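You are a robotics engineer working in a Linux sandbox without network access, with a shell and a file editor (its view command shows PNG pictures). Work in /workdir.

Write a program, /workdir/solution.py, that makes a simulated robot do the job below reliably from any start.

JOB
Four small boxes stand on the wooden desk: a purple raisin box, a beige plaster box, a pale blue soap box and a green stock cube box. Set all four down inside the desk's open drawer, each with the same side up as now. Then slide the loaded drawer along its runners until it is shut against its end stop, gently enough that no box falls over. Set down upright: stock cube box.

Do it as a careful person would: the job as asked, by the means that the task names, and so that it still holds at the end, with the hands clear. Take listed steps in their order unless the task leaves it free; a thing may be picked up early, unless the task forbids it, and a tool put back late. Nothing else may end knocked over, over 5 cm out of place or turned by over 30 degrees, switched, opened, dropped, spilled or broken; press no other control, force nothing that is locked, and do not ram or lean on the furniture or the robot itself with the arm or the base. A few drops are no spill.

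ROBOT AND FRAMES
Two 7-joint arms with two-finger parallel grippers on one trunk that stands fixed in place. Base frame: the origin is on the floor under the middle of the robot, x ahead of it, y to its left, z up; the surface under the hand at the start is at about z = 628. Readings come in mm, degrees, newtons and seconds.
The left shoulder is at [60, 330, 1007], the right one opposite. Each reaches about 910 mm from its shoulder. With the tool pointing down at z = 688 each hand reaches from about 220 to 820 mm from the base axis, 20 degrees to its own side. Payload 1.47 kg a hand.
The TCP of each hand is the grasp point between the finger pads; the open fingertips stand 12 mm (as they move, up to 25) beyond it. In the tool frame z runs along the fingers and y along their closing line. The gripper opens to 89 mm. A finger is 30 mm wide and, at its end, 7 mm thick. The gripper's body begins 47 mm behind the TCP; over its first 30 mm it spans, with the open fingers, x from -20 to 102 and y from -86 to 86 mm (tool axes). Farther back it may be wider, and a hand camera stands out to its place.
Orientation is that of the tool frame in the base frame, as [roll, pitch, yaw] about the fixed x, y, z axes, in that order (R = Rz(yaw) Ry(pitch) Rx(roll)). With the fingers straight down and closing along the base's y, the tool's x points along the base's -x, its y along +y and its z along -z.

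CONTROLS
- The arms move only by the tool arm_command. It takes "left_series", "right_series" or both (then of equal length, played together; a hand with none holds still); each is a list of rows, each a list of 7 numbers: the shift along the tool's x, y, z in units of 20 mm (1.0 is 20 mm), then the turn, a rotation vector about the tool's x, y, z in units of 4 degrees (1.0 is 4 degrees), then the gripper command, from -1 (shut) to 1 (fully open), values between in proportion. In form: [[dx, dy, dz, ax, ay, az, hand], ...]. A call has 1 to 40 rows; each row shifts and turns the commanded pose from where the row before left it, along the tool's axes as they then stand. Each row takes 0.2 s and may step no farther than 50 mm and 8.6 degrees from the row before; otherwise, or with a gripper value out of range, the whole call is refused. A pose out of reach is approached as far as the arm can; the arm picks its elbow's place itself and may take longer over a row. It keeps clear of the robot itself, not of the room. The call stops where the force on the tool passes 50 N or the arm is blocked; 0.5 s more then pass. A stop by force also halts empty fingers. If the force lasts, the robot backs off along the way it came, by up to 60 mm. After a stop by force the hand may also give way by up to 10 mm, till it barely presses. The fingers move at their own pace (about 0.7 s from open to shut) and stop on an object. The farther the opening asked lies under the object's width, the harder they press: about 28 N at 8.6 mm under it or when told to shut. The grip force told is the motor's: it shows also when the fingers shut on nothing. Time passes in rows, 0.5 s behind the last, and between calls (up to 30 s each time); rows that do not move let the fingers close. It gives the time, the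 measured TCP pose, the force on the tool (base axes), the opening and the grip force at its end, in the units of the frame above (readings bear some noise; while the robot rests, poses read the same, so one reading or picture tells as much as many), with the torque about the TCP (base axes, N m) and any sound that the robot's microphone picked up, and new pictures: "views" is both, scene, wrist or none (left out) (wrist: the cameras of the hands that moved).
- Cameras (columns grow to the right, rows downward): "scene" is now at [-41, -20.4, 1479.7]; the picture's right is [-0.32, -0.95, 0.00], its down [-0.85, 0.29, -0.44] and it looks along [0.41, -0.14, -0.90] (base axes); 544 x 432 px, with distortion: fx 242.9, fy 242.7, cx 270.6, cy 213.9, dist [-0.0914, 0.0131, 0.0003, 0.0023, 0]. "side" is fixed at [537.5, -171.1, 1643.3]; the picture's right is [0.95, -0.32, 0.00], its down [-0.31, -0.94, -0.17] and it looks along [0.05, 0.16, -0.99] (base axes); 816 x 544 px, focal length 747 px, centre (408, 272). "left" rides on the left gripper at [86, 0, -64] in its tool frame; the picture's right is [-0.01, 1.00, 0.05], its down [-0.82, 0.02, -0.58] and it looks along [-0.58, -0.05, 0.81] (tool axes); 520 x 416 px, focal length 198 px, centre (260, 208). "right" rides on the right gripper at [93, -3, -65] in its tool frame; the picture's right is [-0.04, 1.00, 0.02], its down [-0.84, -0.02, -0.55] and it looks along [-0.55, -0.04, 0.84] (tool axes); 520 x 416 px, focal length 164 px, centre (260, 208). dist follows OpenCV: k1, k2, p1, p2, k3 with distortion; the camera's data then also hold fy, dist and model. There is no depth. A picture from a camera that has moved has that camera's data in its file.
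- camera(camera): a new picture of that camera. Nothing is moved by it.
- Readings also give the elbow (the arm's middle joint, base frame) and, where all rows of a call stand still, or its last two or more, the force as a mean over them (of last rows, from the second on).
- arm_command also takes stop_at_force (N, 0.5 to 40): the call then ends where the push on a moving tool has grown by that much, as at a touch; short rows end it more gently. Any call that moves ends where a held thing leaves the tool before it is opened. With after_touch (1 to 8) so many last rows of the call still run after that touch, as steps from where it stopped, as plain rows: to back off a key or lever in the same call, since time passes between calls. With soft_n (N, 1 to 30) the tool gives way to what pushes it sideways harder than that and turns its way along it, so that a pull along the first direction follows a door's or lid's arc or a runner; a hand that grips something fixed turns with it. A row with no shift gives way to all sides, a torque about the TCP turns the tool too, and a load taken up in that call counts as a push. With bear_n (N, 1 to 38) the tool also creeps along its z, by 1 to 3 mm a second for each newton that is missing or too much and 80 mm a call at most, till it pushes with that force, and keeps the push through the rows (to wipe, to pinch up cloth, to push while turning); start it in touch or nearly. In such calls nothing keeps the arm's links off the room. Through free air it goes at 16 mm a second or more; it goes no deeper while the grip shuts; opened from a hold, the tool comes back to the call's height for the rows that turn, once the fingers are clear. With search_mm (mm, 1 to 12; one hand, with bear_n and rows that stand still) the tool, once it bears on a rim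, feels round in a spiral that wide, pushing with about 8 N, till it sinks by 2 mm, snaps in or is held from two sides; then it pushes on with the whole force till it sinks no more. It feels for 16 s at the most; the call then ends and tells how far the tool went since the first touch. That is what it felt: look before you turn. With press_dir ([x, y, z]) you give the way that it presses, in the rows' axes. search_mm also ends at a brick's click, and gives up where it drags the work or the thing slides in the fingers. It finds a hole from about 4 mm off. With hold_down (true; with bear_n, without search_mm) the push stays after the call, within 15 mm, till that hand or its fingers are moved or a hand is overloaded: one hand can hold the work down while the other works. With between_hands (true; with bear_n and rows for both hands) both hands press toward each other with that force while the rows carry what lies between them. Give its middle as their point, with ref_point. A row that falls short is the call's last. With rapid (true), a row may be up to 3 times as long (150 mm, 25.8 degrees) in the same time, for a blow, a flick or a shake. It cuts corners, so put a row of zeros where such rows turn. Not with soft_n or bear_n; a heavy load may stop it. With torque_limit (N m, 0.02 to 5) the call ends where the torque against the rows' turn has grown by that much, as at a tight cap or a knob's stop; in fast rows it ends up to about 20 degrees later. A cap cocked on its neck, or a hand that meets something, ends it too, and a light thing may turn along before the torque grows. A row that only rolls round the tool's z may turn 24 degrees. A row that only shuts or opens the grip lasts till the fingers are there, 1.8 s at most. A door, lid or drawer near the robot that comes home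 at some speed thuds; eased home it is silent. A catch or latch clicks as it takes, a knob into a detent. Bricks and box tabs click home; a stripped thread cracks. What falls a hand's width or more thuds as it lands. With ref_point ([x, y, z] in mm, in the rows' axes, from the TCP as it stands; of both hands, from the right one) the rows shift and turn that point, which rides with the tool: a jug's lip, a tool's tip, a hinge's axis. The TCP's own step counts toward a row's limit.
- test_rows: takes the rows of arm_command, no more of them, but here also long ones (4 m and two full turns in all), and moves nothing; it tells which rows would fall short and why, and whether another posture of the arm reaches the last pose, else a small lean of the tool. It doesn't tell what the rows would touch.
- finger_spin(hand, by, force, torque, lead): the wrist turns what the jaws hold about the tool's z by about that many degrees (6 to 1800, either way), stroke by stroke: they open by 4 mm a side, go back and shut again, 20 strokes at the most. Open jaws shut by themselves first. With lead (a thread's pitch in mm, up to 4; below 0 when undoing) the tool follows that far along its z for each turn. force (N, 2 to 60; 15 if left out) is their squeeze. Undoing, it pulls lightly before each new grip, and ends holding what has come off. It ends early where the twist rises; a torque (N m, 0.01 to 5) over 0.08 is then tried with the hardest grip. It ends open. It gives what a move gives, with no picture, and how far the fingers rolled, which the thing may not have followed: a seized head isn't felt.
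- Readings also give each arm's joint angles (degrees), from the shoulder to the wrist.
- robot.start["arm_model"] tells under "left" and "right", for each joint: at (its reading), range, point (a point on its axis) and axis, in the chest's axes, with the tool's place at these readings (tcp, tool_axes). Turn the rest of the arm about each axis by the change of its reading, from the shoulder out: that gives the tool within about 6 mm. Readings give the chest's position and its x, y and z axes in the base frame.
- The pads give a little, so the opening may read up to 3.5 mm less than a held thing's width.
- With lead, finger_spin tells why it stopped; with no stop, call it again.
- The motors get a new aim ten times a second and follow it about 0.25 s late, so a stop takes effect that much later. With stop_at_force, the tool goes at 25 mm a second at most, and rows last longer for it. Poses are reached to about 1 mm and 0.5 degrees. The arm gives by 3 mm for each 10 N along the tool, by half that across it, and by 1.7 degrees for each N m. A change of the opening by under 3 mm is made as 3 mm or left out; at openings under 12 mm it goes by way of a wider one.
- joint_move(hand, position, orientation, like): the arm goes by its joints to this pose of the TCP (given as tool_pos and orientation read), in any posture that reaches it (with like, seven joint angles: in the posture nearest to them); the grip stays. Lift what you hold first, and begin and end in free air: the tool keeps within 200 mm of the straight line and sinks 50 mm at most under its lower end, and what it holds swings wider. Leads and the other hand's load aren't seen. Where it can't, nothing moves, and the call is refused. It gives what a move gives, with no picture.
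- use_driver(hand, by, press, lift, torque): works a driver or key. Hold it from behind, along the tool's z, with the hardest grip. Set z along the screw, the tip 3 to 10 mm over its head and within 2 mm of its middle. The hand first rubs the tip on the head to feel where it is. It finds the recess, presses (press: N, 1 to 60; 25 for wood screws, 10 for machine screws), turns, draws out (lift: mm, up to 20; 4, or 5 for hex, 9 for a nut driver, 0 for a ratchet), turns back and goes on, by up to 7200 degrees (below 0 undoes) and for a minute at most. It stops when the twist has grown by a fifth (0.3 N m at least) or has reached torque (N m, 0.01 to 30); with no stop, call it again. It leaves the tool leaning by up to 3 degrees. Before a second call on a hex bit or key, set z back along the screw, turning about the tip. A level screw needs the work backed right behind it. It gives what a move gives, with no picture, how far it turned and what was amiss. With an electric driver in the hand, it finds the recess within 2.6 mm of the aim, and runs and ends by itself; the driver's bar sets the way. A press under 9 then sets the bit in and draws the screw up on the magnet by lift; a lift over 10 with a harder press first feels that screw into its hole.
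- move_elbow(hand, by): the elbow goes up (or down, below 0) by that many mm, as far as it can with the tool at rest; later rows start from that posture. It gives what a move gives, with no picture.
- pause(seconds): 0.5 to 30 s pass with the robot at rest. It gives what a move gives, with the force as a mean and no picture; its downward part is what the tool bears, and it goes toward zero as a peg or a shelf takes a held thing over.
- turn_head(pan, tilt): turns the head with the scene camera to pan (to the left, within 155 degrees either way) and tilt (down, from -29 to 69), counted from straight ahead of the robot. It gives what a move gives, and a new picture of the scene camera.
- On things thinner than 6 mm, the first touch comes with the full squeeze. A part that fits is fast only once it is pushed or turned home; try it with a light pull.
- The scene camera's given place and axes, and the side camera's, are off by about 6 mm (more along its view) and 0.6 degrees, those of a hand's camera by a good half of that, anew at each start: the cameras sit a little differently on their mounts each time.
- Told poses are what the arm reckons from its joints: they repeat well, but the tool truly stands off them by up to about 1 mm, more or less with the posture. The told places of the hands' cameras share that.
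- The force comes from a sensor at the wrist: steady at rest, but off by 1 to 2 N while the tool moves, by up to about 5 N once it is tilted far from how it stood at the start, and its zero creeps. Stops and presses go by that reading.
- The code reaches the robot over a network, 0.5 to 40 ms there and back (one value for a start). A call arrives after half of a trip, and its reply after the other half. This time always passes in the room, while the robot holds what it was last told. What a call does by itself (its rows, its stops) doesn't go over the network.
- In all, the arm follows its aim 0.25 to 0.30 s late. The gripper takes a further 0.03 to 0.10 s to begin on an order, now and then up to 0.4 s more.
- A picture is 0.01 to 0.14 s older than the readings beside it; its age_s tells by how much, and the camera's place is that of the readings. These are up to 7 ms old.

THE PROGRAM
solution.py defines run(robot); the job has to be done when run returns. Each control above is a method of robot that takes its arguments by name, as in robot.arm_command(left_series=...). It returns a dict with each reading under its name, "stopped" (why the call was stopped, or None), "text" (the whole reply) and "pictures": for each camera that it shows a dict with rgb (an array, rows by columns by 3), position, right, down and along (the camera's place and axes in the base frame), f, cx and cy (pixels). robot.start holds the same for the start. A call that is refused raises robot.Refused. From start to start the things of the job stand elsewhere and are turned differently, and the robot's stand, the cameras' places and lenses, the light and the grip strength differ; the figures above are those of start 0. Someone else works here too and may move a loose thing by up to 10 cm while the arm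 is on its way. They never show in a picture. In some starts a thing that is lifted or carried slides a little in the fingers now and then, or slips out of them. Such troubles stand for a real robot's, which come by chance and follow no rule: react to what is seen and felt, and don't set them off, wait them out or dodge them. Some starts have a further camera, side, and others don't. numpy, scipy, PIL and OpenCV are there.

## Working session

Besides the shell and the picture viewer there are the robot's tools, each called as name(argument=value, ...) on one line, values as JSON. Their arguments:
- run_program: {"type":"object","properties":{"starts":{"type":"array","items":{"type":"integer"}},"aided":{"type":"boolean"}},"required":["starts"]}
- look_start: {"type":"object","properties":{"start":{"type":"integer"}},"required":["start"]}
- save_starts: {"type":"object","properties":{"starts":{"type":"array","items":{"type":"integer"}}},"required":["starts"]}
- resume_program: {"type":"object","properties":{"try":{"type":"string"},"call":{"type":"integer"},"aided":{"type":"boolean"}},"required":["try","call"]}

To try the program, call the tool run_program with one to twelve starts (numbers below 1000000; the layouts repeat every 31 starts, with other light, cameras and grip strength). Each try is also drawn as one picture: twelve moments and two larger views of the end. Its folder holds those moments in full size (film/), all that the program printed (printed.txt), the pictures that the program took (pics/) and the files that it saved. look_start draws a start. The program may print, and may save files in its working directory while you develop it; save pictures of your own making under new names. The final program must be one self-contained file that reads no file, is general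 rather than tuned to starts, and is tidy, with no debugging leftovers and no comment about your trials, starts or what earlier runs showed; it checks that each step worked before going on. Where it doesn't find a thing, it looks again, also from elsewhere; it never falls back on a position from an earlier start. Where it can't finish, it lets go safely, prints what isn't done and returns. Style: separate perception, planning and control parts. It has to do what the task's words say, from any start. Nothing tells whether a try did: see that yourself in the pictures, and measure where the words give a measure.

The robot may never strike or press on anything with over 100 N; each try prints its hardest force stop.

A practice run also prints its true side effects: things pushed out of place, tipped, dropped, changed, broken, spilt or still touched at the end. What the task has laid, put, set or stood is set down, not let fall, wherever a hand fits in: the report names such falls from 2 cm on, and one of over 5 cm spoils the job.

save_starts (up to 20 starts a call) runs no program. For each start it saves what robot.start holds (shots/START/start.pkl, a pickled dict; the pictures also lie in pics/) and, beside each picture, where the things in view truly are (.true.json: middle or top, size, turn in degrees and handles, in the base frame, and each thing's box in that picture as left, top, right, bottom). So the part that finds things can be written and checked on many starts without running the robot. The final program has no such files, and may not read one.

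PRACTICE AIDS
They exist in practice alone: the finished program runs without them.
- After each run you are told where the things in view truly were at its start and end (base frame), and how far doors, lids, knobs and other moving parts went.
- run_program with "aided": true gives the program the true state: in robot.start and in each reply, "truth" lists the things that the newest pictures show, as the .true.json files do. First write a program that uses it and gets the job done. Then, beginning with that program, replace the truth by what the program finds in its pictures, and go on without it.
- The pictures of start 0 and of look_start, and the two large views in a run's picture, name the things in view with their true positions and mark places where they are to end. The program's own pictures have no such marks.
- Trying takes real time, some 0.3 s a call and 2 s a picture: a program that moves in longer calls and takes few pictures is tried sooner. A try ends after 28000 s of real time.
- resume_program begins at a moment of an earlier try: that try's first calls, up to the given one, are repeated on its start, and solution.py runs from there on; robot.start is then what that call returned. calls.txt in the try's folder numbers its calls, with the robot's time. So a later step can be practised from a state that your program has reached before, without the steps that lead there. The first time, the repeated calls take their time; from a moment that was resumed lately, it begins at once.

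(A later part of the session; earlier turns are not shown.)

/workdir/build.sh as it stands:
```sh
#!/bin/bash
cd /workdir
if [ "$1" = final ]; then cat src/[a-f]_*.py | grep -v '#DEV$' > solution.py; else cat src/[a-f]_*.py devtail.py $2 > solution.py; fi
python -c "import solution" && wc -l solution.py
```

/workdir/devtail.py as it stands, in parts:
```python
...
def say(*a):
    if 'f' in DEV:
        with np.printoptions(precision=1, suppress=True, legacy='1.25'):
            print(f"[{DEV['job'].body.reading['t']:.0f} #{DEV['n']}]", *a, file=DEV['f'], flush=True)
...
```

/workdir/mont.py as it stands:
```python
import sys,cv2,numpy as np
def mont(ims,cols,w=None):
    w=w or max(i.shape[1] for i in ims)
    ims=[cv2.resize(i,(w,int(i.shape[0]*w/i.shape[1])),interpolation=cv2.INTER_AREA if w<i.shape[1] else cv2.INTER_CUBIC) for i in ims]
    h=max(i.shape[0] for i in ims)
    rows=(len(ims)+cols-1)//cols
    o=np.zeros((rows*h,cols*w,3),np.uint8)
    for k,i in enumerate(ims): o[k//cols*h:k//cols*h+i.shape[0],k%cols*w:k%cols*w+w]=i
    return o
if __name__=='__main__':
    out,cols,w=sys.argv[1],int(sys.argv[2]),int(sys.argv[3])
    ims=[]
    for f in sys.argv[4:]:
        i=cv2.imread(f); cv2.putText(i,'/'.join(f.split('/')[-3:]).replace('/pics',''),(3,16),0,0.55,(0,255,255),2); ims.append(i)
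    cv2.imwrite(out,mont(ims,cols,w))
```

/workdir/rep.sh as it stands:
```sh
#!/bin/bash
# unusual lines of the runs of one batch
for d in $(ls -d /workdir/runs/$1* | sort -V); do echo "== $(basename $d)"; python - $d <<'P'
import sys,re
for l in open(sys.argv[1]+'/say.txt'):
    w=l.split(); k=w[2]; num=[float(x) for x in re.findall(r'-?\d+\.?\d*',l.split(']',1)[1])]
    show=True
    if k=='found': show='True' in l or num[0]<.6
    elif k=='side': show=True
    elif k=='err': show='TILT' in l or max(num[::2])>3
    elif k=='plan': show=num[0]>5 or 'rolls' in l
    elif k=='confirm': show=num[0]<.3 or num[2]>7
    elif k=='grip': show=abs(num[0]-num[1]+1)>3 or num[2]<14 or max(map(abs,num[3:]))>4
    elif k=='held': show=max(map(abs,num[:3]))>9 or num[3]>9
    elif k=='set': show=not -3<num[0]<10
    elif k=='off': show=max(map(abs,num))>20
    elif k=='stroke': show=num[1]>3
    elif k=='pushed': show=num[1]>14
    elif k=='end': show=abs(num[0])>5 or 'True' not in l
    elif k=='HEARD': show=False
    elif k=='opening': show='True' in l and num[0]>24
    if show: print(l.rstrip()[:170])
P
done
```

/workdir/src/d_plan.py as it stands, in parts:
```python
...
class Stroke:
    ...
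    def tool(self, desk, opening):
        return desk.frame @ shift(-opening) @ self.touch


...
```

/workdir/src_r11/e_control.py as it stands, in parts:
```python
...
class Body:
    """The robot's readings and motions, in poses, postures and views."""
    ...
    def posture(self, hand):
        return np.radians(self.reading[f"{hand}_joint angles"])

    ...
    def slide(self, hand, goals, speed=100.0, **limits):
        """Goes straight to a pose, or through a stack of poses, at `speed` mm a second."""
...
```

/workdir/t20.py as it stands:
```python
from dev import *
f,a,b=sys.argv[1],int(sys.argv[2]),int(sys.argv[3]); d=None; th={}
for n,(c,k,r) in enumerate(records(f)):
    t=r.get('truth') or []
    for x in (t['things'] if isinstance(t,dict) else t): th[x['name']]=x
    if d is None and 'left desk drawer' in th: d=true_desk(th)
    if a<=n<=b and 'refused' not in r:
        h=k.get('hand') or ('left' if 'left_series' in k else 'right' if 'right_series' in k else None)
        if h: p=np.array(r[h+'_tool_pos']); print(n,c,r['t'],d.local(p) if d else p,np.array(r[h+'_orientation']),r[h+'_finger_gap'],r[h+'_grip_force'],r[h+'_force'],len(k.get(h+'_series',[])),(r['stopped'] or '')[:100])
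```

run_program(starts=[156,157,158,159,160,161,162,163,164,165,166,178], aided=true)

```text
start 156: the program ran to its end; ended at 308 s after 174 calls; force stops 0; side effects: none; picture: runs/018_start156/film.png
truly, at the start (base frame, mm): box of raisins middle [628.0, 657.0, 746.0], turned 7.0 degrees; inside of the left desk drawer top [503.0, 347.0, 627.0], turned -50.0 degrees; box of plasters middle [730.0, 604.0, 747.0], turned 45.0 degrees; soap box middle [617.0, 472.0, 750.0], turned 44.0 degrees; stock cube box middle [533.0, 646.0, 760.0], turned 101.0 degrees; left desk drawer middle [497.0, 341.0, 642.0], slid to 274.8 (shut 0.0, open 300.0)
truly, at the end (base frame, mm): box of raisins middle [666.0, 510.0, 638.0], turned -50.0 degrees; box of plasters middle [763.0, 392.0, 639.0], turned -50.0 degrees; soap box middle [606.0, 607.0, 642.0], turned 130.0 degrees; stock cube box middle [677.0, 439.0, 652.0], turned 40.0 degrees; left desk drawer middle [708.0, 518.0, 642.0], slid to -0.0 (shut 0.0, open 300.0)
truly, parts that move: left desk drawer slides from 0 (shut) to 300 (open) mm: 274.8 at the start, -0 to 274.8 on the way, -0 at the end
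Looking again, as the plaster box slipped out of the fingers.
All four boxes are in the shut drawer.

start 157: the program ran to its end; ended at 263 s after 138 calls; force stops 0; side effects: none; picture: runs/018_start157/film.png
truly, at the start (base frame, mm): box of raisins middle [598.0, 6.0, 751.0], turned 179.0 degrees; inside of the left desk drawer top [525.0, -155.0, 632.0], turned -88.0 degrees; box of plasters middle [739.0, -54.0, 753.0], turned -177.0 degrees; soap box middle [601.0, -160.0, 755.0], turned 2.0 degrees; stock cube box middle [728.0, 56.0, 765.0], turned -148.0 degrees; left desk drawer middle [517.0, -155.0, 647.0], slid to 211.2 (shut 0.0, open 300.0); speaker middle [684.0, -240.0, 835.0], turned -83.0 degrees; storage box lid middle [705.0, -432.0, 896.0], turned -88.0 degrees; storage box middle [705.0, -432.0, 815.0], turned -88.0 degrees
truly, at the end (base frame, mm): box of raisins middle [668.0, -297.0, 643.0], turned 62.0 degrees; box of plasters middle [661.0, -101.0, 645.0], turned 2.0 degrees; soap box middle [655.0, -204.0, 647.0], turned 2.0 degrees; stock cube box middle [657.0, -15.0, 657.0], turned -178.0 degrees; left desk drawer middle [728.0, -149.0, 647.0], slid to -0.0 (shut 0.0, open 300.0)
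truly, parts that move: left desk drawer slides from 0 (shut) to 300 (open) mm: 211.2 at the start, -0 to 211.2 on the way, -0 at the end; right desk drawer slides from 0 (shut) to 300 (open) mm: -0 at the start, -0 to -0 on the way, -0 at the end
All four boxes are in the shut drawer.

start 158: the program ran to its end; ended at 289 s after 154 calls; force stops 0; side effects: none; picture: runs/018_start158/film.png
truly, at the start (base frame, mm): box of raisins middle [578.0, -454.0, 758.0], turned 114.0 degrees; inside of the left desk drawer top [475.0, -692.0, 639.0], turned -85.0 degrees; box of plasters middle [763.0, -591.0, 759.0], turned -38.0 degrees; soap box middle [570.0, -608.0, 762.0], turned 57.0 degrees; stock cube box middle [734.0, -447.0, 772.0], turned -117.0 degrees; left desk drawer middle [466.0, -693.0, 654.0], slid to 229.1 (shut 0.0, open 300.0); living room door lever middle [642.0, 283.0, 1028.0], turned to -0.0 degrees (shut 0.0, open 40.0); speaker middle [654.0, -765.0, 842.0], turned -83.0 degrees
truly, at the end (base frame, mm): box of raisins middle [605.0, -663.0, 650.0], turned 35.0 degrees; box of plasters middle [651.0, -797.0, 651.0], turned -129.0 degrees; soap box middle [622.0, -561.0, 654.0], turned 66.0 degrees; stock cube box middle [683.0, -699.0, 664.0], turned -175.0 degrees; left desk drawer middle [694.0, -671.0, 654.0], slid to -0.0 (shut 0.0, open 300.0); living room door middle [591.0, 557.0, 1006.0], turned to 95.0 degrees (shut 0.0, open 100.0); living room door lever middle [642.0, 283.0, 1028.0], turned to -0.0 degrees (shut 0.0, open 40.0)
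truly, parts that move: left desk drawer slides from 0 (shut) to 300 (open) mm: 229.1 at the start, -0 to 229.1 on the way, -0 at the end; living room door lever turns from 0 (shut) to 40 (open) degrees: -0 at the start, -0 to -0 on the way, -0 at the end; living room door turns from 0 (shut) to 100 (open) degrees: 95 at the start, 95 to 95 on the way, 95 at the end; right desk drawer slides from 0 (shut) to 300 (open) mm: -0 at the start, -0 to -0 on the way, -0 at the end
Looking again, as the soap box does not show where it was expected.
All four boxes are in the shut drawer.

start 159: the program ran to its end; ended at 253 s after 133 calls; force stops 0; side effects: none; picture: runs/018_start159/film.png
truly, at the start (base frame, mm): box of raisins middle [416.0, 700.0, 748.0], turned -110.0 degrees; inside of the left desk drawer top [514.0, 432.0, 630.0], turned -38.0 degrees; box of plasters middle [477.0, 629.0, 750.0], turned 54.0 degrees; soap box middle [601.0, 531.0, 752.0], turned 52.0 degrees; stock cube box middle [563.0, 747.0, 762.0], turned 170.0 degrees; left desk drawer middle [509.0, 425.0, 644.0], slid to 267.0 (shut 0.0, open 300.0); speaker middle [713.0, 544.0, 832.0], turned -30.0 degrees
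truly, at the end (base frame, mm): box of raisins middle [587.0, 605.0, 640.0], turned -128.0 degrees; box of plasters middle [671.0, 550.0, 642.0], turned 52.0 degrees; soap box middle [545.0, 686.0, 644.0], turned 142.0 degrees; stock cube box middle [750.0, 510.0, 654.0], turned 142.0 degrees; left desk drawer middle [674.0, 635.0, 644.0], slid to -0.0 (shut 0.0, open 300.0)
truly, parts that move: left desk drawer slides from 0 (shut) to 300 (open) mm: 267 at the start, -0 to 267 on the way, -0 at the end
All four boxes are in the shut drawer.

start 160: the program ran to its end; ended at 250 s after 136 calls; force stops 0; side effects: none; picture: runs/018_start160/film.png
truly, at the start (base frame, mm): box of raisins middle [662.0, -69.0, 758.0], turned 25.0 degrees; inside of the left desk drawer top [683.0, -393.0, 639.0], turned -48.0 degrees; box of plasters middle [693.0, -213.0, 760.0], turned -140.0 degrees; soap box middle [765.0, -287.0, 762.0], turned 41.0 degrees; stock cube box middle [839.0, -145.0, 772.0], turned 66.0 degrees; left desk drawer middle [677.0, -399.0, 654.0], slid to 266.6 (shut 0.0, open 300.0)
truly, at the end (base frame, mm): box of raisins middle [840.0, -325.0, 650.0], turned 42.0 degrees; box of plasters middle [922.0, -270.0, 652.0], turned -138.0 degrees; soap box middle [776.0, -229.0, 654.0], turned 42.0 degrees; stock cube box middle [853.0, -157.0, 664.0], turned 72.0 degrees; left desk drawer middle [875.0, -220.0, 654.0], slid to -0.0 (shut 0.0, open 300.0)
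truly, parts that move: left desk drawer slides from 0 (shut) to 300 (open) mm: 266.6 at the start, -0 to 266.6 on the way, -0 at the end
All four boxes are in the shut drawer.

start 161: the program ran to its end; ended at 257 s after 133 calls; force stops 0; side effects: none; picture: runs/018_start161/film.png
truly, at the start (base frame, mm): box of raisins middle [741.0, -509.0, 757.0], turned -173.0 degrees; inside of the left desk drawer top [454.0, -732.0, 638.0], turned -85.0 degrees; box of plasters middle [758.0, -667.0, 759.0], turned 172.0 degrees; soap box middle [595.0, -628.0, 761.0], turned 26.0 degrees; stock cube box middle [610.0, -507.0, 771.0], turned -48.0 degrees; left desk drawer middle [446.0, -733.0, 653.0], slid to 224.2 (shut 0.0, open 300.0); living room door lever middle [633.0, 240.0, 1027.0], turned to -0.0 degrees (shut 0.0, open 40.0); speaker middle [637.0, -800.0, 841.0], turned -98.0 degrees
truly, at the end (base frame, mm): box of raisins middle [614.0, -574.0, 649.0], turned -55.0 degrees; box of plasters middle [627.0, -833.0, 651.0], turned -175.0 degrees; soap box middle [621.0, -673.0, 653.0], turned -56.0 degrees; stock cube box middle [580.0, -737.0, 663.0], turned -175.0 degrees; left desk drawer middle [669.0, -715.0, 653.0], slid to -0.0 (shut 0.0, open 300.0); living room door middle [587.0, 515.0, 1005.0], turned to 95.0 degrees (shut 0.0, open 100.0); living room door lever middle [633.0, 240.0, 1027.0], turned to -0.0 degrees (shut 0.0, open 40.0)
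truly, parts that move: left desk drawer slides from 0 (shut) to 300 (open) mm: 224.2 at the start, -0 to 224.2 on the way, -0 at the end; living room door lever turns from 0 (shut) to 40 (open) degrees: -0 at the start, -0 to -0 on the way, -0 at the end; living room door turns from 0 (shut) to 100 (open) degrees: 95 at the start, 95 to 95 on the way, 95 at the end; right desk drawer slides from 0 (shut) to 300 (open) mm: -0 at the start, -0 to -0 on the way, -0 at the end
All four boxes are in the shut drawer.

start 162: the program ran to its end; ended at 290 s after 166 calls; force stops 0; side effects: none; picture: runs/018_start162/film.png
truly, at the start (base frame, mm): box of raisins middle [479.0, 786.0, 747.0], turned -63.0 degrees; inside of the left desk drawer top [489.0, 455.0, 628.0], turned -42.0 degrees; box of plasters middle [654.0, 703.0, 748.0], turned -38.0 degrees; soap box middle [557.0, 520.0, 751.0], turned 48.0 degrees; stock cube box middle [462.0, 658.0, 761.0], turned 40.0 degrees; left desk drawer middle [484.0, 448.0, 643.0], slid to 228.8 (shut 0.0, open 300.0); speaker middle [673.0, 523.0, 831.0], turned -41.0 degrees
truly, at the end (base frame, mm): box of raisins middle [492.0, 670.0, 639.0], turned -26.0 degrees; box of plasters middle [681.0, 498.0, 640.0], turned -57.0 degrees; soap box middle [589.0, 551.0, 643.0], turned 48.0 degrees; stock cube box middle [565.0, 636.0, 653.0], turned -132.0 degrees; left desk drawer middle [636.0, 619.0, 643.0], slid to -0.0 (shut 0.0, open 300.0)
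truly, parts that move: left desk drawer slides from 0 (shut) to 300 (open) mm: 228.8 at the start, -0 to 228.8 on the way, -0 at the end
Looking again, as the raisin box does not show where it was expected.
All four boxes are in the shut drawer.

start 163: the program ran to its end; ended at 333 s after 171 calls; force stops 0; side effects: none; picture: runs/018_start163/film.png
truly, at the start (base frame, mm): box of raisins middle [751.0, 150.0, 759.0], turned 88.0 degrees; inside of the left desk drawer top [783.0, -216.0, 640.0], turned -38.0 degrees; box of plasters middle [712.0, -119.0, 761.0], turned -27.0 degrees; soap box middle [829.0, -170.0, 763.0], turned 52.0 degrees; stock cube box middle [817.0, 37.0, 773.0], turned 163.0 degrees; left desk drawer middle [778.0, -223.0, 655.0], slid to 200.0 (shut 0.0, open 300.0)
truly, at the end (base frame, mm): box of raisins middle [787.0, -46.0, 651.0], turned 96.0 degrees; box of plasters middle [839.0, -119.0, 653.0], turned -129.0 degrees; soap box middle [946.0, -188.0, 655.0], turned 51.0 degrees; stock cube box middle [732.0, -53.0, 665.0], turned 81.0 degrees; left desk drawer middle [902.0, -66.0, 655.0], slid to -0.0 (shut 0.0, open 300.0)
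truly, parts that move: left desk drawer slides from 0 (shut) to 300 (open) mm: 200 at the start, -0 to 200 on the way, -0 at the end
Looking again, as the fingers met something on their way round the stock cube box.
All four boxes are in the shut drawer.

start 164: the program ran to its end; ended at 377 s after 206 calls; force stops 0; side effects: none; picture: runs/018_start164/film.png
truly, at the start (base frame, mm): box of raisins middle [425.0, -559.0, 756.0], turned 103.0 degrees; inside of the left desk drawer top [365.0, -747.0, 637.0], turned -93.0 degrees; box of plasters middle [665.0, -704.0, 758.0], turned 165.0 degrees; soap box middle [500.0, -668.0, 760.0], turned 91.0 degrees; stock cube box middle [602.0, -561.0, 770.0], turned 106.0 degrees; left desk drawer middle [356.0, -747.0, 652.0], slid to 206.3 (shut 0.0, open 300.0); living room door lever middle [647.0, 195.0, 1026.0], turned to -0.0 degrees (shut 0.0, open 40.0)
truly, at the end (base frame, mm): box of raisins middle [457.0, -815.0, 648.0], turned 177.0 degrees; box of plasters middle [503.0, -734.0, 650.0], turned 12.0 degrees; soap box middle [483.0, -633.0, 652.0], turned -3.0 degrees; stock cube box middle [503.0, -881.0, 662.0], turned 177.0 degrees; left desk drawer middle [563.0, -757.0, 652.0], slid to -0.0 (shut 0.0, open 300.0); living room door middle [635.0, 474.0, 1004.0], turned to 95.0 degrees (shut 0.0, open 100.0)
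truly, parts that move: left desk drawer slides from 0 (shut) to 300 (open) mm: 206.3 at the start, -0 to 206.3 on the way, -0 at the end; living room door lever turns from 0 (shut) to 40 (open) degrees: -0 at the start, -0 to -0 on the way, -0 at the end; living room door turns from 0 (shut) to 100 (open) degrees: 95 at the start, 95 to 95 on the way, 95 at the end; right desk drawer slides from 0 (shut) to 300 (open) mm: -0 at the start, -0 to -0 on the way, -0 at the end
Looking again, as the stock cube box does not show where it was expected.
Looking again, as the plaster box slipped out of the fingers.
All four boxes are in the shut drawer.

start 165: the program ran to its end; ended at 290 s after 151 calls; force stops 0; side effects: none; picture: runs/018_start165/film.png
truly, at the start (base frame, mm): box of raisins middle [806.0, -34.0, 750.0], turned 115.0 degrees; inside of the left desk drawer top [486.0, -90.0, 631.0], turned -89.0 degrees; box of plasters middle [637.0, 141.0, 752.0], turned -169.0 degrees; soap box middle [677.0, -25.0, 754.0], turned 86.0 degrees; stock cube box middle [767.0, 66.0, 764.0], turned 140.0 degrees; left desk drawer middle [478.0, -90.0, 646.0], slid to 294.1 (shut 0.0, open 300.0); speaker middle [717.0, -164.0, 834.0], turned -104.0 degrees; storage box lid middle [745.0, -367.0, 895.0], turned -89.0 degrees; storage box middle [745.0, -367.0, 814.0], turned -89.0 degrees
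truly, at the end (base frame, mm): box of raisins middle [682.0, -134.0, 642.0], turned 1.0 degrees; box of plasters middle [781.0, 9.0, 644.0], turned -179.0 degrees; soap box middle [773.0, -200.0, 646.0], turned 91.0 degrees; stock cube box middle [783.0, -82.0, 656.0], turned 91.0 degrees; left desk drawer middle [772.0, -85.0, 646.0], slid to -0.0 (shut 0.0, open 300.0)
truly, parts that move: left desk drawer slides from 0 (shut) to 300 (open) mm: 294.1 at the start, -0 to 294.1 on the way, -0 at the end
All four boxes are in the shut drawer.

start 166: the program ran to its end; ended at 402 s after 231 calls; force stops 0; side effects: none; picture: runs/018_start166/film.png
truly, at the start (base frame, mm): box of raisins middle [565.0, 637.0, 760.0], turned -106.0 degrees; inside of the left desk drawer top [742.0, 313.0, 641.0], turned -4.0 degrees; box of plasters middle [678.0, 406.0, 761.0], turned 87.0 degrees; soap box middle [756.0, 403.0, 764.0], turned 86.0 degrees; stock cube box middle [610.0, 533.0, 774.0], turned 37.0 degrees; left desk drawer middle [741.0, 304.0, 656.0], slid to 226.3 (shut 0.0, open 300.0)
truly, at the end (base frame, mm): box of raisins middle [704.0, 434.0, 652.0], turned -95.0 degrees; box of plasters middle [825.0, 471.0, 653.0], turned 25.0 degrees; soap box middle [627.0, 462.0, 656.0], turned 85.0 degrees; stock cube box middle [697.0, 515.0, 666.0], turned -80.0 degrees; left desk drawer middle [759.0, 530.0, 656.0], slid to -0.0 (shut 0.0, open 300.0)
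truly, parts that move: left desk drawer slides from 0 (shut) to 300 (open) mm: 226.3 at the start, -0 to 226.3 on the way, -0 at the end
Looking again, as the raisin box slipped out of the fingers.
Looking again, as the raisin box slipped out of the fingers.
Looking again, as the stock cube box slipped out of the fingers.
All four boxes are in the shut drawer.

start 178: the program ran to its end; ended at 274 s after 140 calls; force stops 0; side effects: kraft bag was pushed out of place; picture: runs/018_start178/film.png
truly, at the start (base frame, mm): box of raisins middle [763.0, 125.0, 755.0], turned 67.0 degrees; inside of the left desk drawer top [651.0, -101.0, 636.0], turned -46.0 degrees; box of plasters middle [699.0, 46.0, 756.0], turned 48.0 degrees; soap box middle [703.0, -61.0, 759.0], turned 44.0 degrees; stock cube box middle [595.0, 102.0, 769.0], turned 151.0 degrees; left desk drawer middle [645.0, -107.0, 651.0], slid to 200.0 (shut 0.0, open 300.0)
truly, at the end (base frame, mm): box of raisins middle [645.0, 27.0, 647.0], turned -45.0 degrees; box of plasters middle [799.0, -80.0, 648.0], turned 89.0 degrees; soap box middle [726.0, -29.0, 651.0], turned 44.0 degrees; stock cube box middle [687.0, 82.0, 661.0], turned 44.0 degrees; left desk drawer middle [789.0, 32.0, 651.0], slid to -0.0 (shut 0.0, open 300.0)
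truly, parts that move: left desk drawer slides from 0 (shut) to 300 (open) mm: 200 at the start, -0 to 200 on the way, -0 at the end
All four boxes are in the shut drawer.
```

```bash
cd /workdir && sed -i 's/num\[2\]<14 or/num[2]<6 or/' rep.sh && ./rep.sh 018; python t20.py 018_start178 0 22
```

```text
== 018_start156
[0 #0] desk 1.99 0.95 295 [562.1 395.6 735.4   0.7 276.1]
[135 #77] STOP arm_command stopped in row 5 (left hand): the held thing left the tool; the commanded pose is now the measured one
[135 #77] TROUBLE the plaster box slipped out of the fingers
[164 #98] side plaster box [0. 0. 1.] [([0, 0, -1], -0.12), ([0, 0, -1], -0.19), ([0, 0, 1], -0.13), ([0, 0, 1], 0.42)]
== 018_start157
[0 #0] desk 2.26 0.95 301 [ 538.3 -153.9  739.8    0.   212.5]
[224 #123] stroke right 0.0 4.1 [  0.5   0.   -0.9  -7.4  51.8 -79.8]
== 018_start158
[0 #0] desk 1.86 0.89 146 [ 504.7 -688.3  746.1    0.1  228.8]
[0 #0] desk 1.17 0.23 81 [1115.   179.5  741.1    1.    99.8]
[0 #0] desk 1.0 0.07 129 [978.7  81.6 739.1   0.8  58.7]
[0 #0] desk 1.18 0.36 137 [ 637.5 -666.5  735.5    0.1  109.2]
[78 #38] confirm soap box 0.18 76 17.4
[78 #38]   err soa 83.9/-5
[78 #38] TROUBLE the soap box does not show where it was expected
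[101 #58] side soap box [0. 0. 1.] [([0, 0, -1], -0.14), ([0, 0, -1], -0.14), ([0, 0, 1], 0.09), ([0, 0, 1], 0.53)]
== 018_start159
[0 #0] desk 2.02 0.75 227 [566.  498.6 734.6   0.9 284.5]
[231 #123] pushed 18.2 14.3
== 018_start160
[0 #0] desk 2.17 0.91 296 [ 739.  -346.3  743.9    0.7  272.6]
[168 #94]   held [ -0.2  -2.7 -29.1] 2
[171 #96] set 29.3 [-1.  -0.7  1.4] 28.3
[181 #100]   held [  0.1  -1.2 -15.2] 0
[183 #102] set 14.5 [-1.1 -0.4  0.4] 28.3
== 018_start161
[0 #0] desk 1.88 0.78 162 [ 494.5 -728.8  745.6    0.1  237.1]
[0 #0] desk 1.1 0.36 53 [ 969.  -489.2  739.9   -1.6  122.7]
[0 #0] desk 1.19 0.7 76 [ 492.5 -727.2  743.     0.1   13.6]
[0 #0] desk 1.06 0.67 43 [ 962.  -390.9  740.    -1.6   19.9]
== 018_start162
[0 #0] desk 2.09 0.83 215 [506.3 476.1 735.8   0.8 229.6]
[76 #46] confirm raisin box 0.24 80 7.1
[76 #46]   err rai 100.7/-2
[80 #49] TROUBLE the raisin box does not show where it was expected
[101 #69] side raisin box [0. 0. 1.] [([0, 0, -1], -0.0), ([0, 0, -1], -0.14), ([0, 0, 1], 0.13), ([0, 0, 1], 0.65)]
== 018_start163
[0 #0] desk 2.09 0.89 320 [ 784.5 -218.1  747.     0.9  199.7]
[134 #67] TROUBLE the fingers met something on their way round the stock cube box
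[143 #77] side stock cube box [0. 0. 1.] [([0, 0, -1], 0.0), ([0, 0, -1], 0.0), ([0, 0, 1], 0.24), ([0, 0, 1], 0.6)]
[187 #99] drag raisin box right 13.6 [-58.4 -93.2   0. ] [ 0.5  0.3 -0.8]
[234 #124] side raisin box [0. 0. 1.] [([0, 0, -1], -0.18), ([0, 0, -1], 0.0), ([0, 0, 1], 0.22), ([0, 0, 1], 0.62)]
== 018_start164
[0 #0] desk 1.8 0.81 146 [ 382.9 -750.8  744.7   -0.1  217.1]
[0 #0] desk 1.0 0.74 50 [ 873.6 -482.3  740.6   -1.7   19.3]
[0 #0] desk 0.95 0.11 117 [ 444.2 -661.7  736.8   -0.2   91.4]
[0 #0] desk 0.96 0.26 58 [ 882.3 -552.3  739.9   -1.9  117.7]
[101 #46] confirm stock cube box 0.12 69 6.1
[101 #46]   err sto 75.1/10
[106 #49] TROUBLE the stock cube box does not show where it was expected
[126 #69] side stock cube box [0. 0. 1.] [([0, 0, -1], -0.13), ([0, 0, -1], -0.08), ([0, 0, 1], 0.27), ([0, 0, 1], 0.63)]
[166 #86]   held [  0.3   0.4 -13.8] 0
[169 #88] set 14.0 [-0.5  0.4 -0.5] 28.8
[197 #108] STOP arm_command stopped in row 6 (right hand): the held thing left the tool; the commanded pose is now the measured one
[197 #108] TROUBLE the plaster box slipped out of the fingers
[221 #129] side plaster box [0. 0. 1.] [([0, 0, -1], -0.2), ([0, 0, -1], -0.12), ([0, 0, 1], -0.09), ([0, 0, 1], 0.37)]
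[362 #197] end 5.3 1.3 True False
[366 #198] end 5.2 1.5 True False
== 018_start165
[0 #0] desk 2.16 0.88 352 [580.3 -88.4 736.6   0.  295.2]
[20 #13] found stock cube box False 0.45 180 [191.5 156.3  15. ] [70.3 49.4 30. ] 0
[20 #13] found raisin box False 0.42 185 [221.3  55.4  21. ] [58.7 22.3 42.1] 0
[20 #13] found raisin box False 0.42 176 [217.5  58.2  29.4] [41.6 22.3 58.8] 0
[229 #125] stroke left 102.82625106847013 4.1 [  0.2   0.   -1.   -3.1 -58.2 -54.3]
== 018_start166
[0 #0] desk 2.08 0.9 219 [746.6 339.5 745.5   1.5 229.5]
[42 #26] STOP arm_command stopped in row 7 (left hand): the held thing left the tool; the commanded pose is now the measured one
[42 #26] TROUBLE the raisin box slipped out of the fingers
[67 #46] side raisin box [0. 0. 1.] [([0, 0, -1], -0.33), ([0, 0, -1], -0.2), ([0, 0, 1], -0.07), ([0, 0, 1], 0.35)]
[92 #60] STOP arm_command stopped in row 7 (left hand): the held thing left the tool; the commanded pose is now the measured one
[92 #60] TROUBLE the raisin box slipped out of the fingers
[116 #81] side raisin box [0. 0. 1.] [([0, 0, -1], -0.27), ([0, 0, -1], -0.27), ([0, 0, 1], -0.13), ([0, 0, 1], 0.33)]
[116 #81] side stock cube box [0. 0. 1.] [([0, 0, -1], -0.03), ([0, 0, -1], -0.03), ([0, 0, 1], 0.33), ([0, 0, 1], 0.58)]
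[187 #116] STOP arm_command stopped in row 4 (left hand): the held thing left the tool; the commanded pose is now the measured one
[187 #116] TROUBLE the stock cube box slipped out of the fingers
[210 #136] side stock cube box [0. 0. 1.] [([0, 0, -1], -0.03), ([0, 0, -1], -0.03), ([0, 0, 1], 0.09), ([0, 0, 1], 0.31)]
[254 #157] plan soap box left cost 6.9 tilt 14 gap 65
== 018_start178
[0 #0] desk 1.96 0.84 291 [653.8 -97.1 745.3   0.8 203.7]
[0 #0] desk 1.15 0.38 47 [909.3 350.3 738.9  -0.8 100. ]
1 joint_move 6.7 [-409.3  -17.7  335.5] [176.   -0.7 118.5] 88.8 0.1 [0.0, -0.4, -0.1] 0 
2 joint_move 8.6 [-533.8  -13.5  328.3] [-179.7   -0.2   55. ] 88.8 0.0 [0.0, 0.1, -0.4] 0 
3 joint_move 10.2 [ 27.7 274.5 295.9] [-166.4   -4.3 -127.4] 88.8 0.1 [-0.1, 0.2, -0.3] 0 
4 joint_move 11.7 [ 78.6 198.3 240.8] [-174.7  -27.4  -67.3] 88.8 0.2 [-0.5, 0.4, -0.6] 0 
7 joint_move 14.8 [-97.5  84.5 202.6] [-179.3  -25.8  -65.5] 88.8 0.0 [-0.2, 0.3, -0.1] 0 
10 joint_move 17.8 [193.3 181.1 224.7] [158.7 -11.5  19.4] 88.8 0.0 [-0.4, -0.1, -0.4] 0 
13 joint_move 29.4 [101.8 185.4 133.6] [180.   -0.1 -29.9] 88.8 0.0 [-0.2, -0.2, -0.3] 0 
16 arm_command 33.0 [101.5 184.9 133.7] [180.   -0.1 -29.9] 62.1 0.2 [-0.3, 0.0, -0.3] 2 
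17 arm_command 33.7 [ 99.8 184.7 132.7] [180.   -0.1 -29.4] 62.1 0.0 [-0.1, 0.2, -0.3] 1 
18 arm_command 37.9 [100.1 184.7  42.9] [179.8   0.3 -29.4] 62.1 0.1 [-0.4, 0.2, -0.1] 18 
21 arm_command 40.4 [100.  184.8  42.8] [179.8   0.4 -29.4] 33.9 0.0 [-0.3, 0.3, -0.2] 2 
22 arm_command 41.5 [100.1 184.8  42.9] [179.8   0.4 -29.4] 28.8 7.5 [-0.4, 0.3, 0.0] 2 
```

View /workdir/runs/018_start178/film.png

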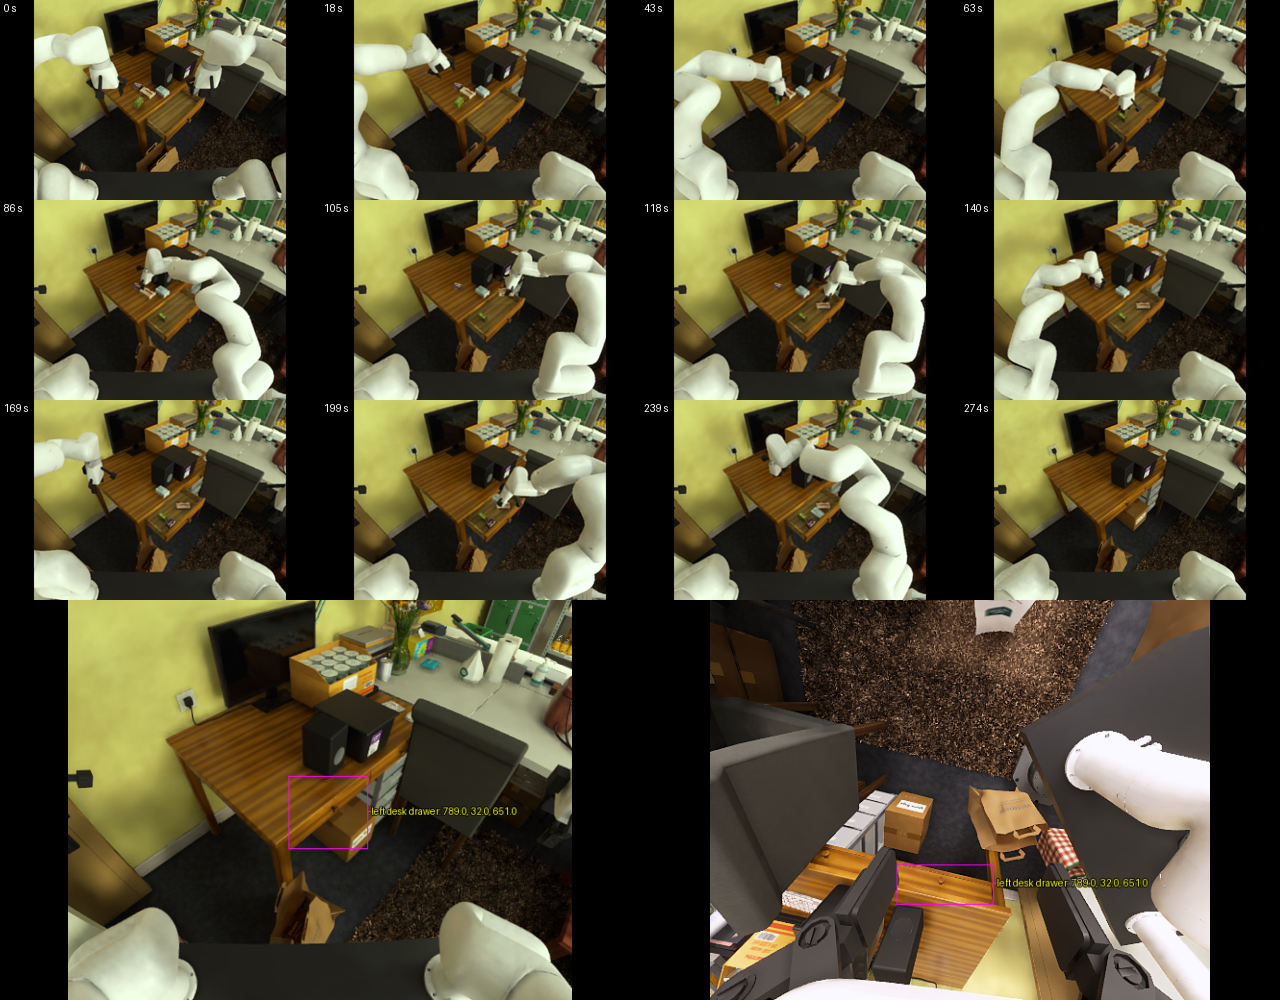

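```bash
cd /workdir && cat > solution.py <<'P'
import numpy as np, cv2
def run(robot):
    robot.turn_head(pan=0, tilt=65)
    D = {}
    def bag():
        im = np.asarray(robot.camera(camera='scene')['pictures']['scene']['rgb'])[215:258, 245:320].astype(np.float32)
        im = cv2.GaussianBlur(im, (0, 0), 1.2); return round(float(np.abs(im - D.setdefault('im', im)).mean()), 1)
    bag()
    s = robot.start; p = np.array(s['left_tool_pos'])
    for i in range(240):
        robot.joint_move(hand='left', position=(p + (0, 0, 3 * (i % 2))).tolist(), orientation=s['left_orientation'], like=s['left_joint angles'])
        if i % 20 == 19: print(bag(), end=' ')
P
```

```text
(no output)
```

run_program(starts=[147,178], aided=true)

```text
start 147: the program ran to its end; ended at 177 s after 254 calls; force stops 0; side effects: none; picture: runs/019_start147/film.png
truly, at the start (base frame, mm): box of raisins middle [763.0, 125.0, 755.0], turned 67.0 degrees; inside of the left desk drawer top [651.0, -101.0, 636.0], turned -46.0 degrees; box of plasters middle [699.0, 46.0, 756.0], turned 48.0 degrees; soap box middle [703.0, -61.0, 759.0], turned 44.0 degrees; stock cube box middle [595.0, 102.0, 769.0], turned 151.0 degrees; left desk drawer middle [645.0, -107.0, 651.0], slid to 200.0 (shut 0.0, open 300.0); living room door lever middle [152.0, 744.0, 1024.0], turned to -0.0 degrees (shut 0.0, open 40.0); speaker middle [816.0, -63.0, 839.0], turned -38.0 degrees; storage box lid middle [962.0, -192.0, 900.0], turned -46.0 degrees
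truly, at the end (base frame, mm): box of raisins middle [763.0, 125.0, 755.0], turned 67.0 degrees; inside of the left desk drawer top [651.0, -101.0, 636.0], turned -46.0 degrees; box of plasters middle [699.0, 46.0, 756.0], turned 48.0 degrees; soap box middle [703.0, -61.0, 759.0], turned 44.0 degrees; stock cube box middle [595.0, 102.0, 769.0], turned 151.0 degrees; left desk drawer middle [645.0, -107.0, 651.0], slid to 200.0 (shut 0.0, open 300.0); living room door lever middle [152.0, 744.0, 1024.0], turned to -0.0 degrees (shut 0.0, open 40.0); speaker middle [816.0, -63.0, 839.0], turned -38.0 degrees; storage box lid middle [962.0, -192.0, 900.0], turned -46.0 degrees
truly, parts that move: left desk drawer slides from 0 (shut) to 300 (open) mm: 200 at the start, 200 to 200 on the way, 200 at the end; living room door lever turns from 0 (shut) to 40 (open) degrees: -0 at the start, -0 to -0 on the way, -0 at the end
1.0 1.0 1.1 1.0 1.1 1.0 1.0 1.0 1.0 1.0 1.0 1.0

start 178: the program ran to its end; ended at 178 s after 254 calls; force stops 0; side effects: none; picture: runs/019_start178/film.png
truly, at the start (base frame, mm): box of raisins middle [763.0, 125.0, 755.0], turned 67.0 degrees; inside of the left desk drawer top [651.0, -101.0, 636.0], turned -46.0 degrees; box of plasters middle [699.0, 46.0, 756.0], turned 48.0 degrees; soap box middle [703.0, -61.0, 759.0], turned 44.0 degrees; stock cube box middle [595.0, 102.0, 769.0], turned 151.0 degrees; left desk drawer middle [645.0, -107.0, 651.0], slid to 200.0 (shut 0.0, open 300.0)
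truly, at the end (base frame, mm): box of raisins middle [763.0, 125.0, 755.0], turned 67.0 degrees; inside of the left desk drawer top [651.0, -101.0, 636.0], turned -46.0 degrees; box of plasters middle [699.0, 46.0, 756.0], turned 48.0 degrees; soap box middle [703.0, -61.0, 759.0], turned 44.0 degrees; stock cube box middle [595.0, 102.0, 769.0], turned 151.0 degrees; left desk drawer middle [645.0, -107.0, 651.0], slid to 200.0 (shut 0.0, open 300.0)
truly, parts that move: left desk drawer slides from 0 (shut) to 300 (open) mm: 200 at the start, 200 to 200 on the way, 200 at the end
0.9 0.8 0.9 0.9 0.9 0.9 0.9 0.9 0.9 0.9 1.0 0.9
```

```bash
cd /workdir && cat > devexp.py <<'P'

_swing = Body.swing
def swing(self, hand, q):
    way = self.arms[hand].tool(np.linspace(self.posture(hand), q, 8))
    s = self.slide(hand, way[1:], 110)
    say('glide off', np.degrees(self.posture(hand) - q).round())
    return s or _swing(self, hand, q)
Body.swing = swing
P
./build.sh dev devexp.py
```

```text
2521 solution.py
```

run_program(starts=[147,178,209], aided=true)

```text
start 147: the program ran to its end; ended at 397 s after 193 calls; force stops 0; side effects: kraft bag was pushed out of place; picture: runs/020_start147/film.png
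truly, at the start (base frame, mm): box of raisins middle [763.0, 125.0, 755.0], turned 67.0 degrees; inside of the left desk drawer top [651.0, -101.0, 636.0], turned -46.0 degrees; box of plasters middle [699.0, 46.0, 756.0], turned 48.0 degrees; soap box middle [703.0, -61.0, 759.0], turned 44.0 degrees; stock cube box middle [595.0, 102.0, 769.0], turned 151.0 degrees; left desk drawer middle [645.0, -107.0, 651.0], slid to 200.0 (shut 0.0, open 300.0); living room door lever middle [152.0, 744.0, 1024.0], turned to -0.0 degrees (shut 0.0, open 40.0); speaker middle [816.0, -63.0, 839.0], turned -38.0 degrees; storage box lid middle [962.0, -192.0, 900.0], turned -46.0 degrees
truly, at the end (base frame, mm): box of raisins middle [634.0, 36.0, 647.0], turned -46.0 degrees; box of plasters middle [805.0, -82.0, 648.0], turned 89.0 degrees; soap box middle [736.0, 21.0, 651.0], turned 44.0 degrees; stock cube box middle [687.0, 81.0, 661.0], turned 44.0 degrees; left desk drawer middle [789.0, 32.0, 651.0], slid to -0.0 (shut 0.0, open 300.0); living room door lever middle [152.0, 744.0, 1024.0], turned to -0.0 degrees (shut 0.0, open 40.0)
truly, parts that move: left desk drawer slides from 0 (shut) to 300 (open) mm: 200 at the start, -0 to 200 on the way, -0 at the end; living room door lever turns from 0 (shut) to 40 (open) degrees: -0 at the start, -0 to -0 on the way, -0 at the end
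All four boxes are in the shut drawer.

start 178: the program ran to its end; ended at 353 s after 172 calls; force stops 0; side effects: none; picture: runs/020_start178/film.png
truly, at the start (base frame, mm): box of raisins middle [763.0, 125.0, 755.0], turned 67.0 degrees; inside of the left desk drawer top [651.0, -101.0, 636.0], turned -46.0 degrees; box of plasters middle [699.0, 46.0, 756.0], turned 48.0 degrees; soap box middle [703.0, -61.0, 759.0], turned 44.0 degrees; stock cube box middle [595.0, 102.0, 769.0], turned 151.0 degrees; left desk drawer middle [645.0, -107.0, 651.0], slid to 200.0 (shut 0.0, open 300.0)
truly, at the end (base frame, mm): box of raisins middle [691.0, -27.0, 647.0], turned -46.0 degrees; box of plasters middle [813.0, -110.0, 648.0], turned -136.0 degrees; soap box middle [650.0, 51.0, 651.0], turned 44.0 degrees; stock cube box middle [733.0, 25.0, 661.0], turned 59.0 degrees; left desk drawer middle [789.0, 32.0, 651.0], slid to -0.0 (shut 0.0, open 300.0)
truly, parts that move: left desk drawer slides from 0 (shut) to 300 (open) mm: 200 at the start, -0 to 200 on the way, -0 at the end; right desk drawer slides from 0 (shut) to 300 (open) mm: -0 at the start, -0 to -0 on the way, -0 at the end
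All four boxes are in the shut drawer.

start 209: the program ran to its end; ended at 369 s after 178 calls; force stops 0; side effects: kraft bag was pushed out of place; picture: runs/020_start209/film.png
truly, at the start (base frame, mm): box of raisins middle [763.0, 125.0, 755.0], turned 67.0 degrees; inside of the left desk drawer top [651.0, -101.0, 636.0], turned -46.0 degrees; box of plasters middle [699.0, 46.0, 756.0], turned 48.0 degrees; soap box middle [703.0, -61.0, 759.0], turned 44.0 degrees; stock cube box middle [595.0, 102.0, 769.0], turned 151.0 degrees; left desk drawer middle [645.0, -107.0, 651.0], slid to 200.0 (shut 0.0, open 300.0); speaker middle [816.0, -63.0, 839.0], turned -38.0 degrees
truly, at the end (base frame, mm): box of raisins middle [626.0, 39.0, 647.0], turned 134.0 degrees; box of plasters middle [823.0, -109.0, 648.0], turned -1.0 degrees; soap box middle [715.0, -1.0, 651.0], turned 44.0 degrees; stock cube box middle [685.0, 81.0, 661.0], turned 44.0 degrees; left desk drawer middle [789.0, 32.0, 651.0], slid to -0.0 (shut 0.0, open 300.0)
truly, parts that move: left desk drawer slides from 0 (shut) to 300 (open) mm: 200 at the start, -0 to 200 on the way, -0 at the end; right desk drawer slides from 0 (shut) to 300 (open) mm: -0 at the start, -0 to -0 on the way, -0 at the end
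All four boxes are in the shut drawer.
```

```bash
cd /workdir && ./build.sh dev && for s in 147 178 209; do echo $s; grep 'glide off' runs/020_start$s/say.txt | sed 's/glide off//; s/\. */ /g; s/-0 /0 /g; s/  */ /g' | paste -sd' ' | cut -c1-1500; done; python - <<'P'
import cv2,glob,numpy as np
from mont import mont
M=[]
for s in (147,178,209):
  for f in sorted(glob.glob(f'runs/020_start{s}/film/*.png')):
    im=cv2.imread(f); h,w=im.shape[:2]
    c=np.ascontiguousarray(im[int(h*.5):,int(w*.3):int(w*.68)]); c=(255*(c/255)**.7).astype(np.uint8)
    cv2.putText(c,f.split('/')[-1][3:-4],(4,18),0,.6,(0,255,255),2); M.append(c)
cv2.imwrite('v/a.png',mont(M,6))
P
```

```text
2513 solution.py
147
[31 #10] [ 16 -11 -7 -1 -11 6 11 ] [36 #12] [ 41 -7 -25 -1 -19 5 24 ] [42 #14] [-14 0 15 0 -2 0 1 ] [48 #16] [-17 0 17 0 0 0 0 ] [53 #20] [-17 2 18 0 -13 -1 9 ] [59 #24] [ 1 0 -1 0 0 0 0 ] [63 #26] [ 0 0 -1 1 1 0 0 ] [76 #30] [ 3 0 -3 0 2 0 -1 ] [121 #53] [-1 0 0 0 0 0 0 ] [125 #55] [ 3 0 -3 0 0 0 0 ] [130 #57] [ 6 0 -5 0 -2 0 1 ] [133 #59] [ 8 -1 -5 0 -4 0 5 ] [137 #61] [-6 0 5 0 2 0 -2 ] [141 #63] [-6 0 6 0 -1 0 1 ] [146 #65] [0 0 0 0 0 0 0 ] [150 #67] [ -6 1 12 0 -11 0 5 ] [154 #69] [ 6 0 -10 0 10 1 -4 ] [197 #92] [ 1 0 -1 0 0 0 0 ] [201 #94] [ 5 0 -3 0 -2 0 3 ] [205 #96] [-10 0 8 0 2 0 -2 ] [209 #98] [-6 0 6 0 -1 0 0 ] [213 #100] [ 0 0 0 0 0 0 0 ] [217 #102] [-1 0 2 0 -2 1 0 ] [253 #124] [-1 0 2 0 -1 0 1 ] [257 #126] [0 0 0 0 0 0 0 ] [261 #128] [ 5 0 -4 0 -1 0 1 ] [264 #130] [ 7 -1 -4 0 -3 0 4 ] [269 #132] [-13 0 13 0 1 0 -1 ] [275 #134] [-5 0 6 0 -6 0 4 ] [313 #155] [-10 1 12 1 -9 -1 6 ] [316 #157] [-10 1 15 0 -9 0 4 ] [321 #161] [ 9 0 -9 0 0 0 0 ] [326 #165] [-3 0 3 0 -2 0 1 ] [331 #167] [ 1 1 -2 -1 2 1 -1 ] [350 #172] [ 9 0 -12 -1 7 3 -4 ] [354 #174] [ 13 -2 -14 -1 6 6 -2 ]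 [358 #176] [ 6 -1 -6 0 4 3 -2 ] [385 #185] [ 14 0 -14 0 5 0 -4 ] [392 #190] [ 9 0 -8 0 -3 -1 2 ] [396 #192] [ 16 -1 -10 0 -7 0 8 ]
178
[8 #1] [ 25 -13 -12 -1 -15 8 16 ] [13 #3] [ 36 -5 -23 -1 -16 4 20 ] [18 #5] [ 24 -3 -22 0 -7 0 6 ] [22 #7] [ 26 0 -26 0 2 1 -1 ] [28 #11] [-6 0 6 0 -3 -1 2 ] [34 #15] [ 14 0 -15 -1 6 2 -4 ] [48 #19] [-8 0 9 0 -5 0 3 ] [89 #41] [-1 0 1 0 0 0 0 ] [93 #43] [ 2 0 -2 0 0 0 0 ] [97 #45] [ 8 0 -7 0 -2 0 2 ] [101 #47] [ 8 0 -5 0 -3 0 4 ] [105 #49] [-6 0 5 0 2 0 -2 ] [109 #51] [-8 0 8 0 -1 0 1 ] [114 #53] [-4 0 7 0 -3 0 2 ] [118 #55] [ -7 1 14 0 -13 0 6 ] [122 #57] [ 6 0 -10 0 10 1 -4 ] [163 #78] [ 26 6 -37 -2 30 6 -16 ] [203 #100] [ 14 -1 -13 0 -3 -1 2 ] [207 #102] [ 20 -2 -13 0 -9 1 11 ] [211 #104] [-8 0 7 0 2 0 -2 ] [215 #106] [-5 0 5 0 -1 0 1 ] [219 #108] [-2 0 3 0 -2 1 1 ] [223 #110] [-1 0 3 -1 -2 1 1 ] [262 #131] [-9 2 12 0 -9 0 5 ] [267 #133] [-5 0 5 0 -1 0 1 ] [272 #137] [-7 0 8 1 -5 -1 3 ] [278 #141] [ 15 0 -17 0 7 1 -4 ] [296 #146] [-13 1 16 0 -11 1 6 ] [300 #148] [-10 0 14 -1 -10 4 5 ] [303 #150] [-1 0 2 0 -2 0 1 ] [334 #160] [-3 0 6 0 -5 1 2 ] [340 #165] [ 3 0 -4 0 2 0 -1 ] [344 #167] [ 9 0 -9 0 1 -1 -1 ] [349 #169] [ 12 0 -10 0 -3 0 3 ] [352 #171] [14 -1 -9 0 -6 1 8 ]
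209
[10 #1] [ 20 -11 -10 -1 -13 7 13 ] [14 #3] [ 36 -5 -23 -1 -16 3 19 ] [22 #5] [ 28 0 -27 0 -1 0 1 ] [28 #9] [-4 0 5 0 -4 -1 3 ] [32 #13] [-1 0 1 0 0 0 0 ] [36 #15] [ 1 0 -2 0 1 0 -1 ] [40 #17] [ 1 0 -2 0 1 0 0 ] [53 #21] [ 4 0 -5 0 3 0 -1 ] [98 #44] [ 0 0 0 0 0 1 0 ] [102 #46] [ 3 0 -3 0 0 0 0 ] [106 #48] [ 6 0 -5 0 -2 0 2 ] [110 #50] [ 8 -1 -5 0 -4 0 4 ] [114 #52] [-6 0 5 0 2 0 -1 ] [118 #54] [-7 0 8 0 -1 0 0 ] [122 #56] [-4 0 6 0 -3 0 2 ] [126 #58] [ -7 1 13 -1 -12 1 5 ] [131 #60] [ 6 0 -10 0 10 1 -5 ] [176 #83] [ 28 5 -35 -2 30 6 -17 ] [218 #104] [ 9 0 -9 0 -2 0 2 ] [222 #106] [14 -1 -9 0 -6 0 7 ] [226 #108] [-10 0 8 0 2 0 -2 ] [230 #110] [-5 0 5 0 -1 0 1 ] [234 #112] [-2 0 2 0 -1 0 1 ] [238 #114] [-1 0 2 -1 -3 1 1 ] [280 #137] [ 4 0 -4 0 0 0 0 ] [285 #141] [-1 0 1 0 -1 0 0 ] [290 #145] [ 1 0 -1 0 1 0 0 ] [294 #147] [ 0 0 -1 -1 0 0 -1 ] [313 #152] [-5 0 7 0 -5 0 3 ] [317 #154] [-5 0 7 0 -5 2 3 ] [320 #156] [-2 0 2 -1 -2 1 1 ] [349 #166] [-4 0 5 -1 -4 1 2 ] [355 #171] [ 7 0 -8 0 4 -1 -2 ] [360 #173] [ 10 0 -10 0 0 0 0 ] [364 #175] [ 16 -2 -13 0 -5 0 5 ] [368 #177] [ 18 -1 -11 0 -8 1 10 ]
```

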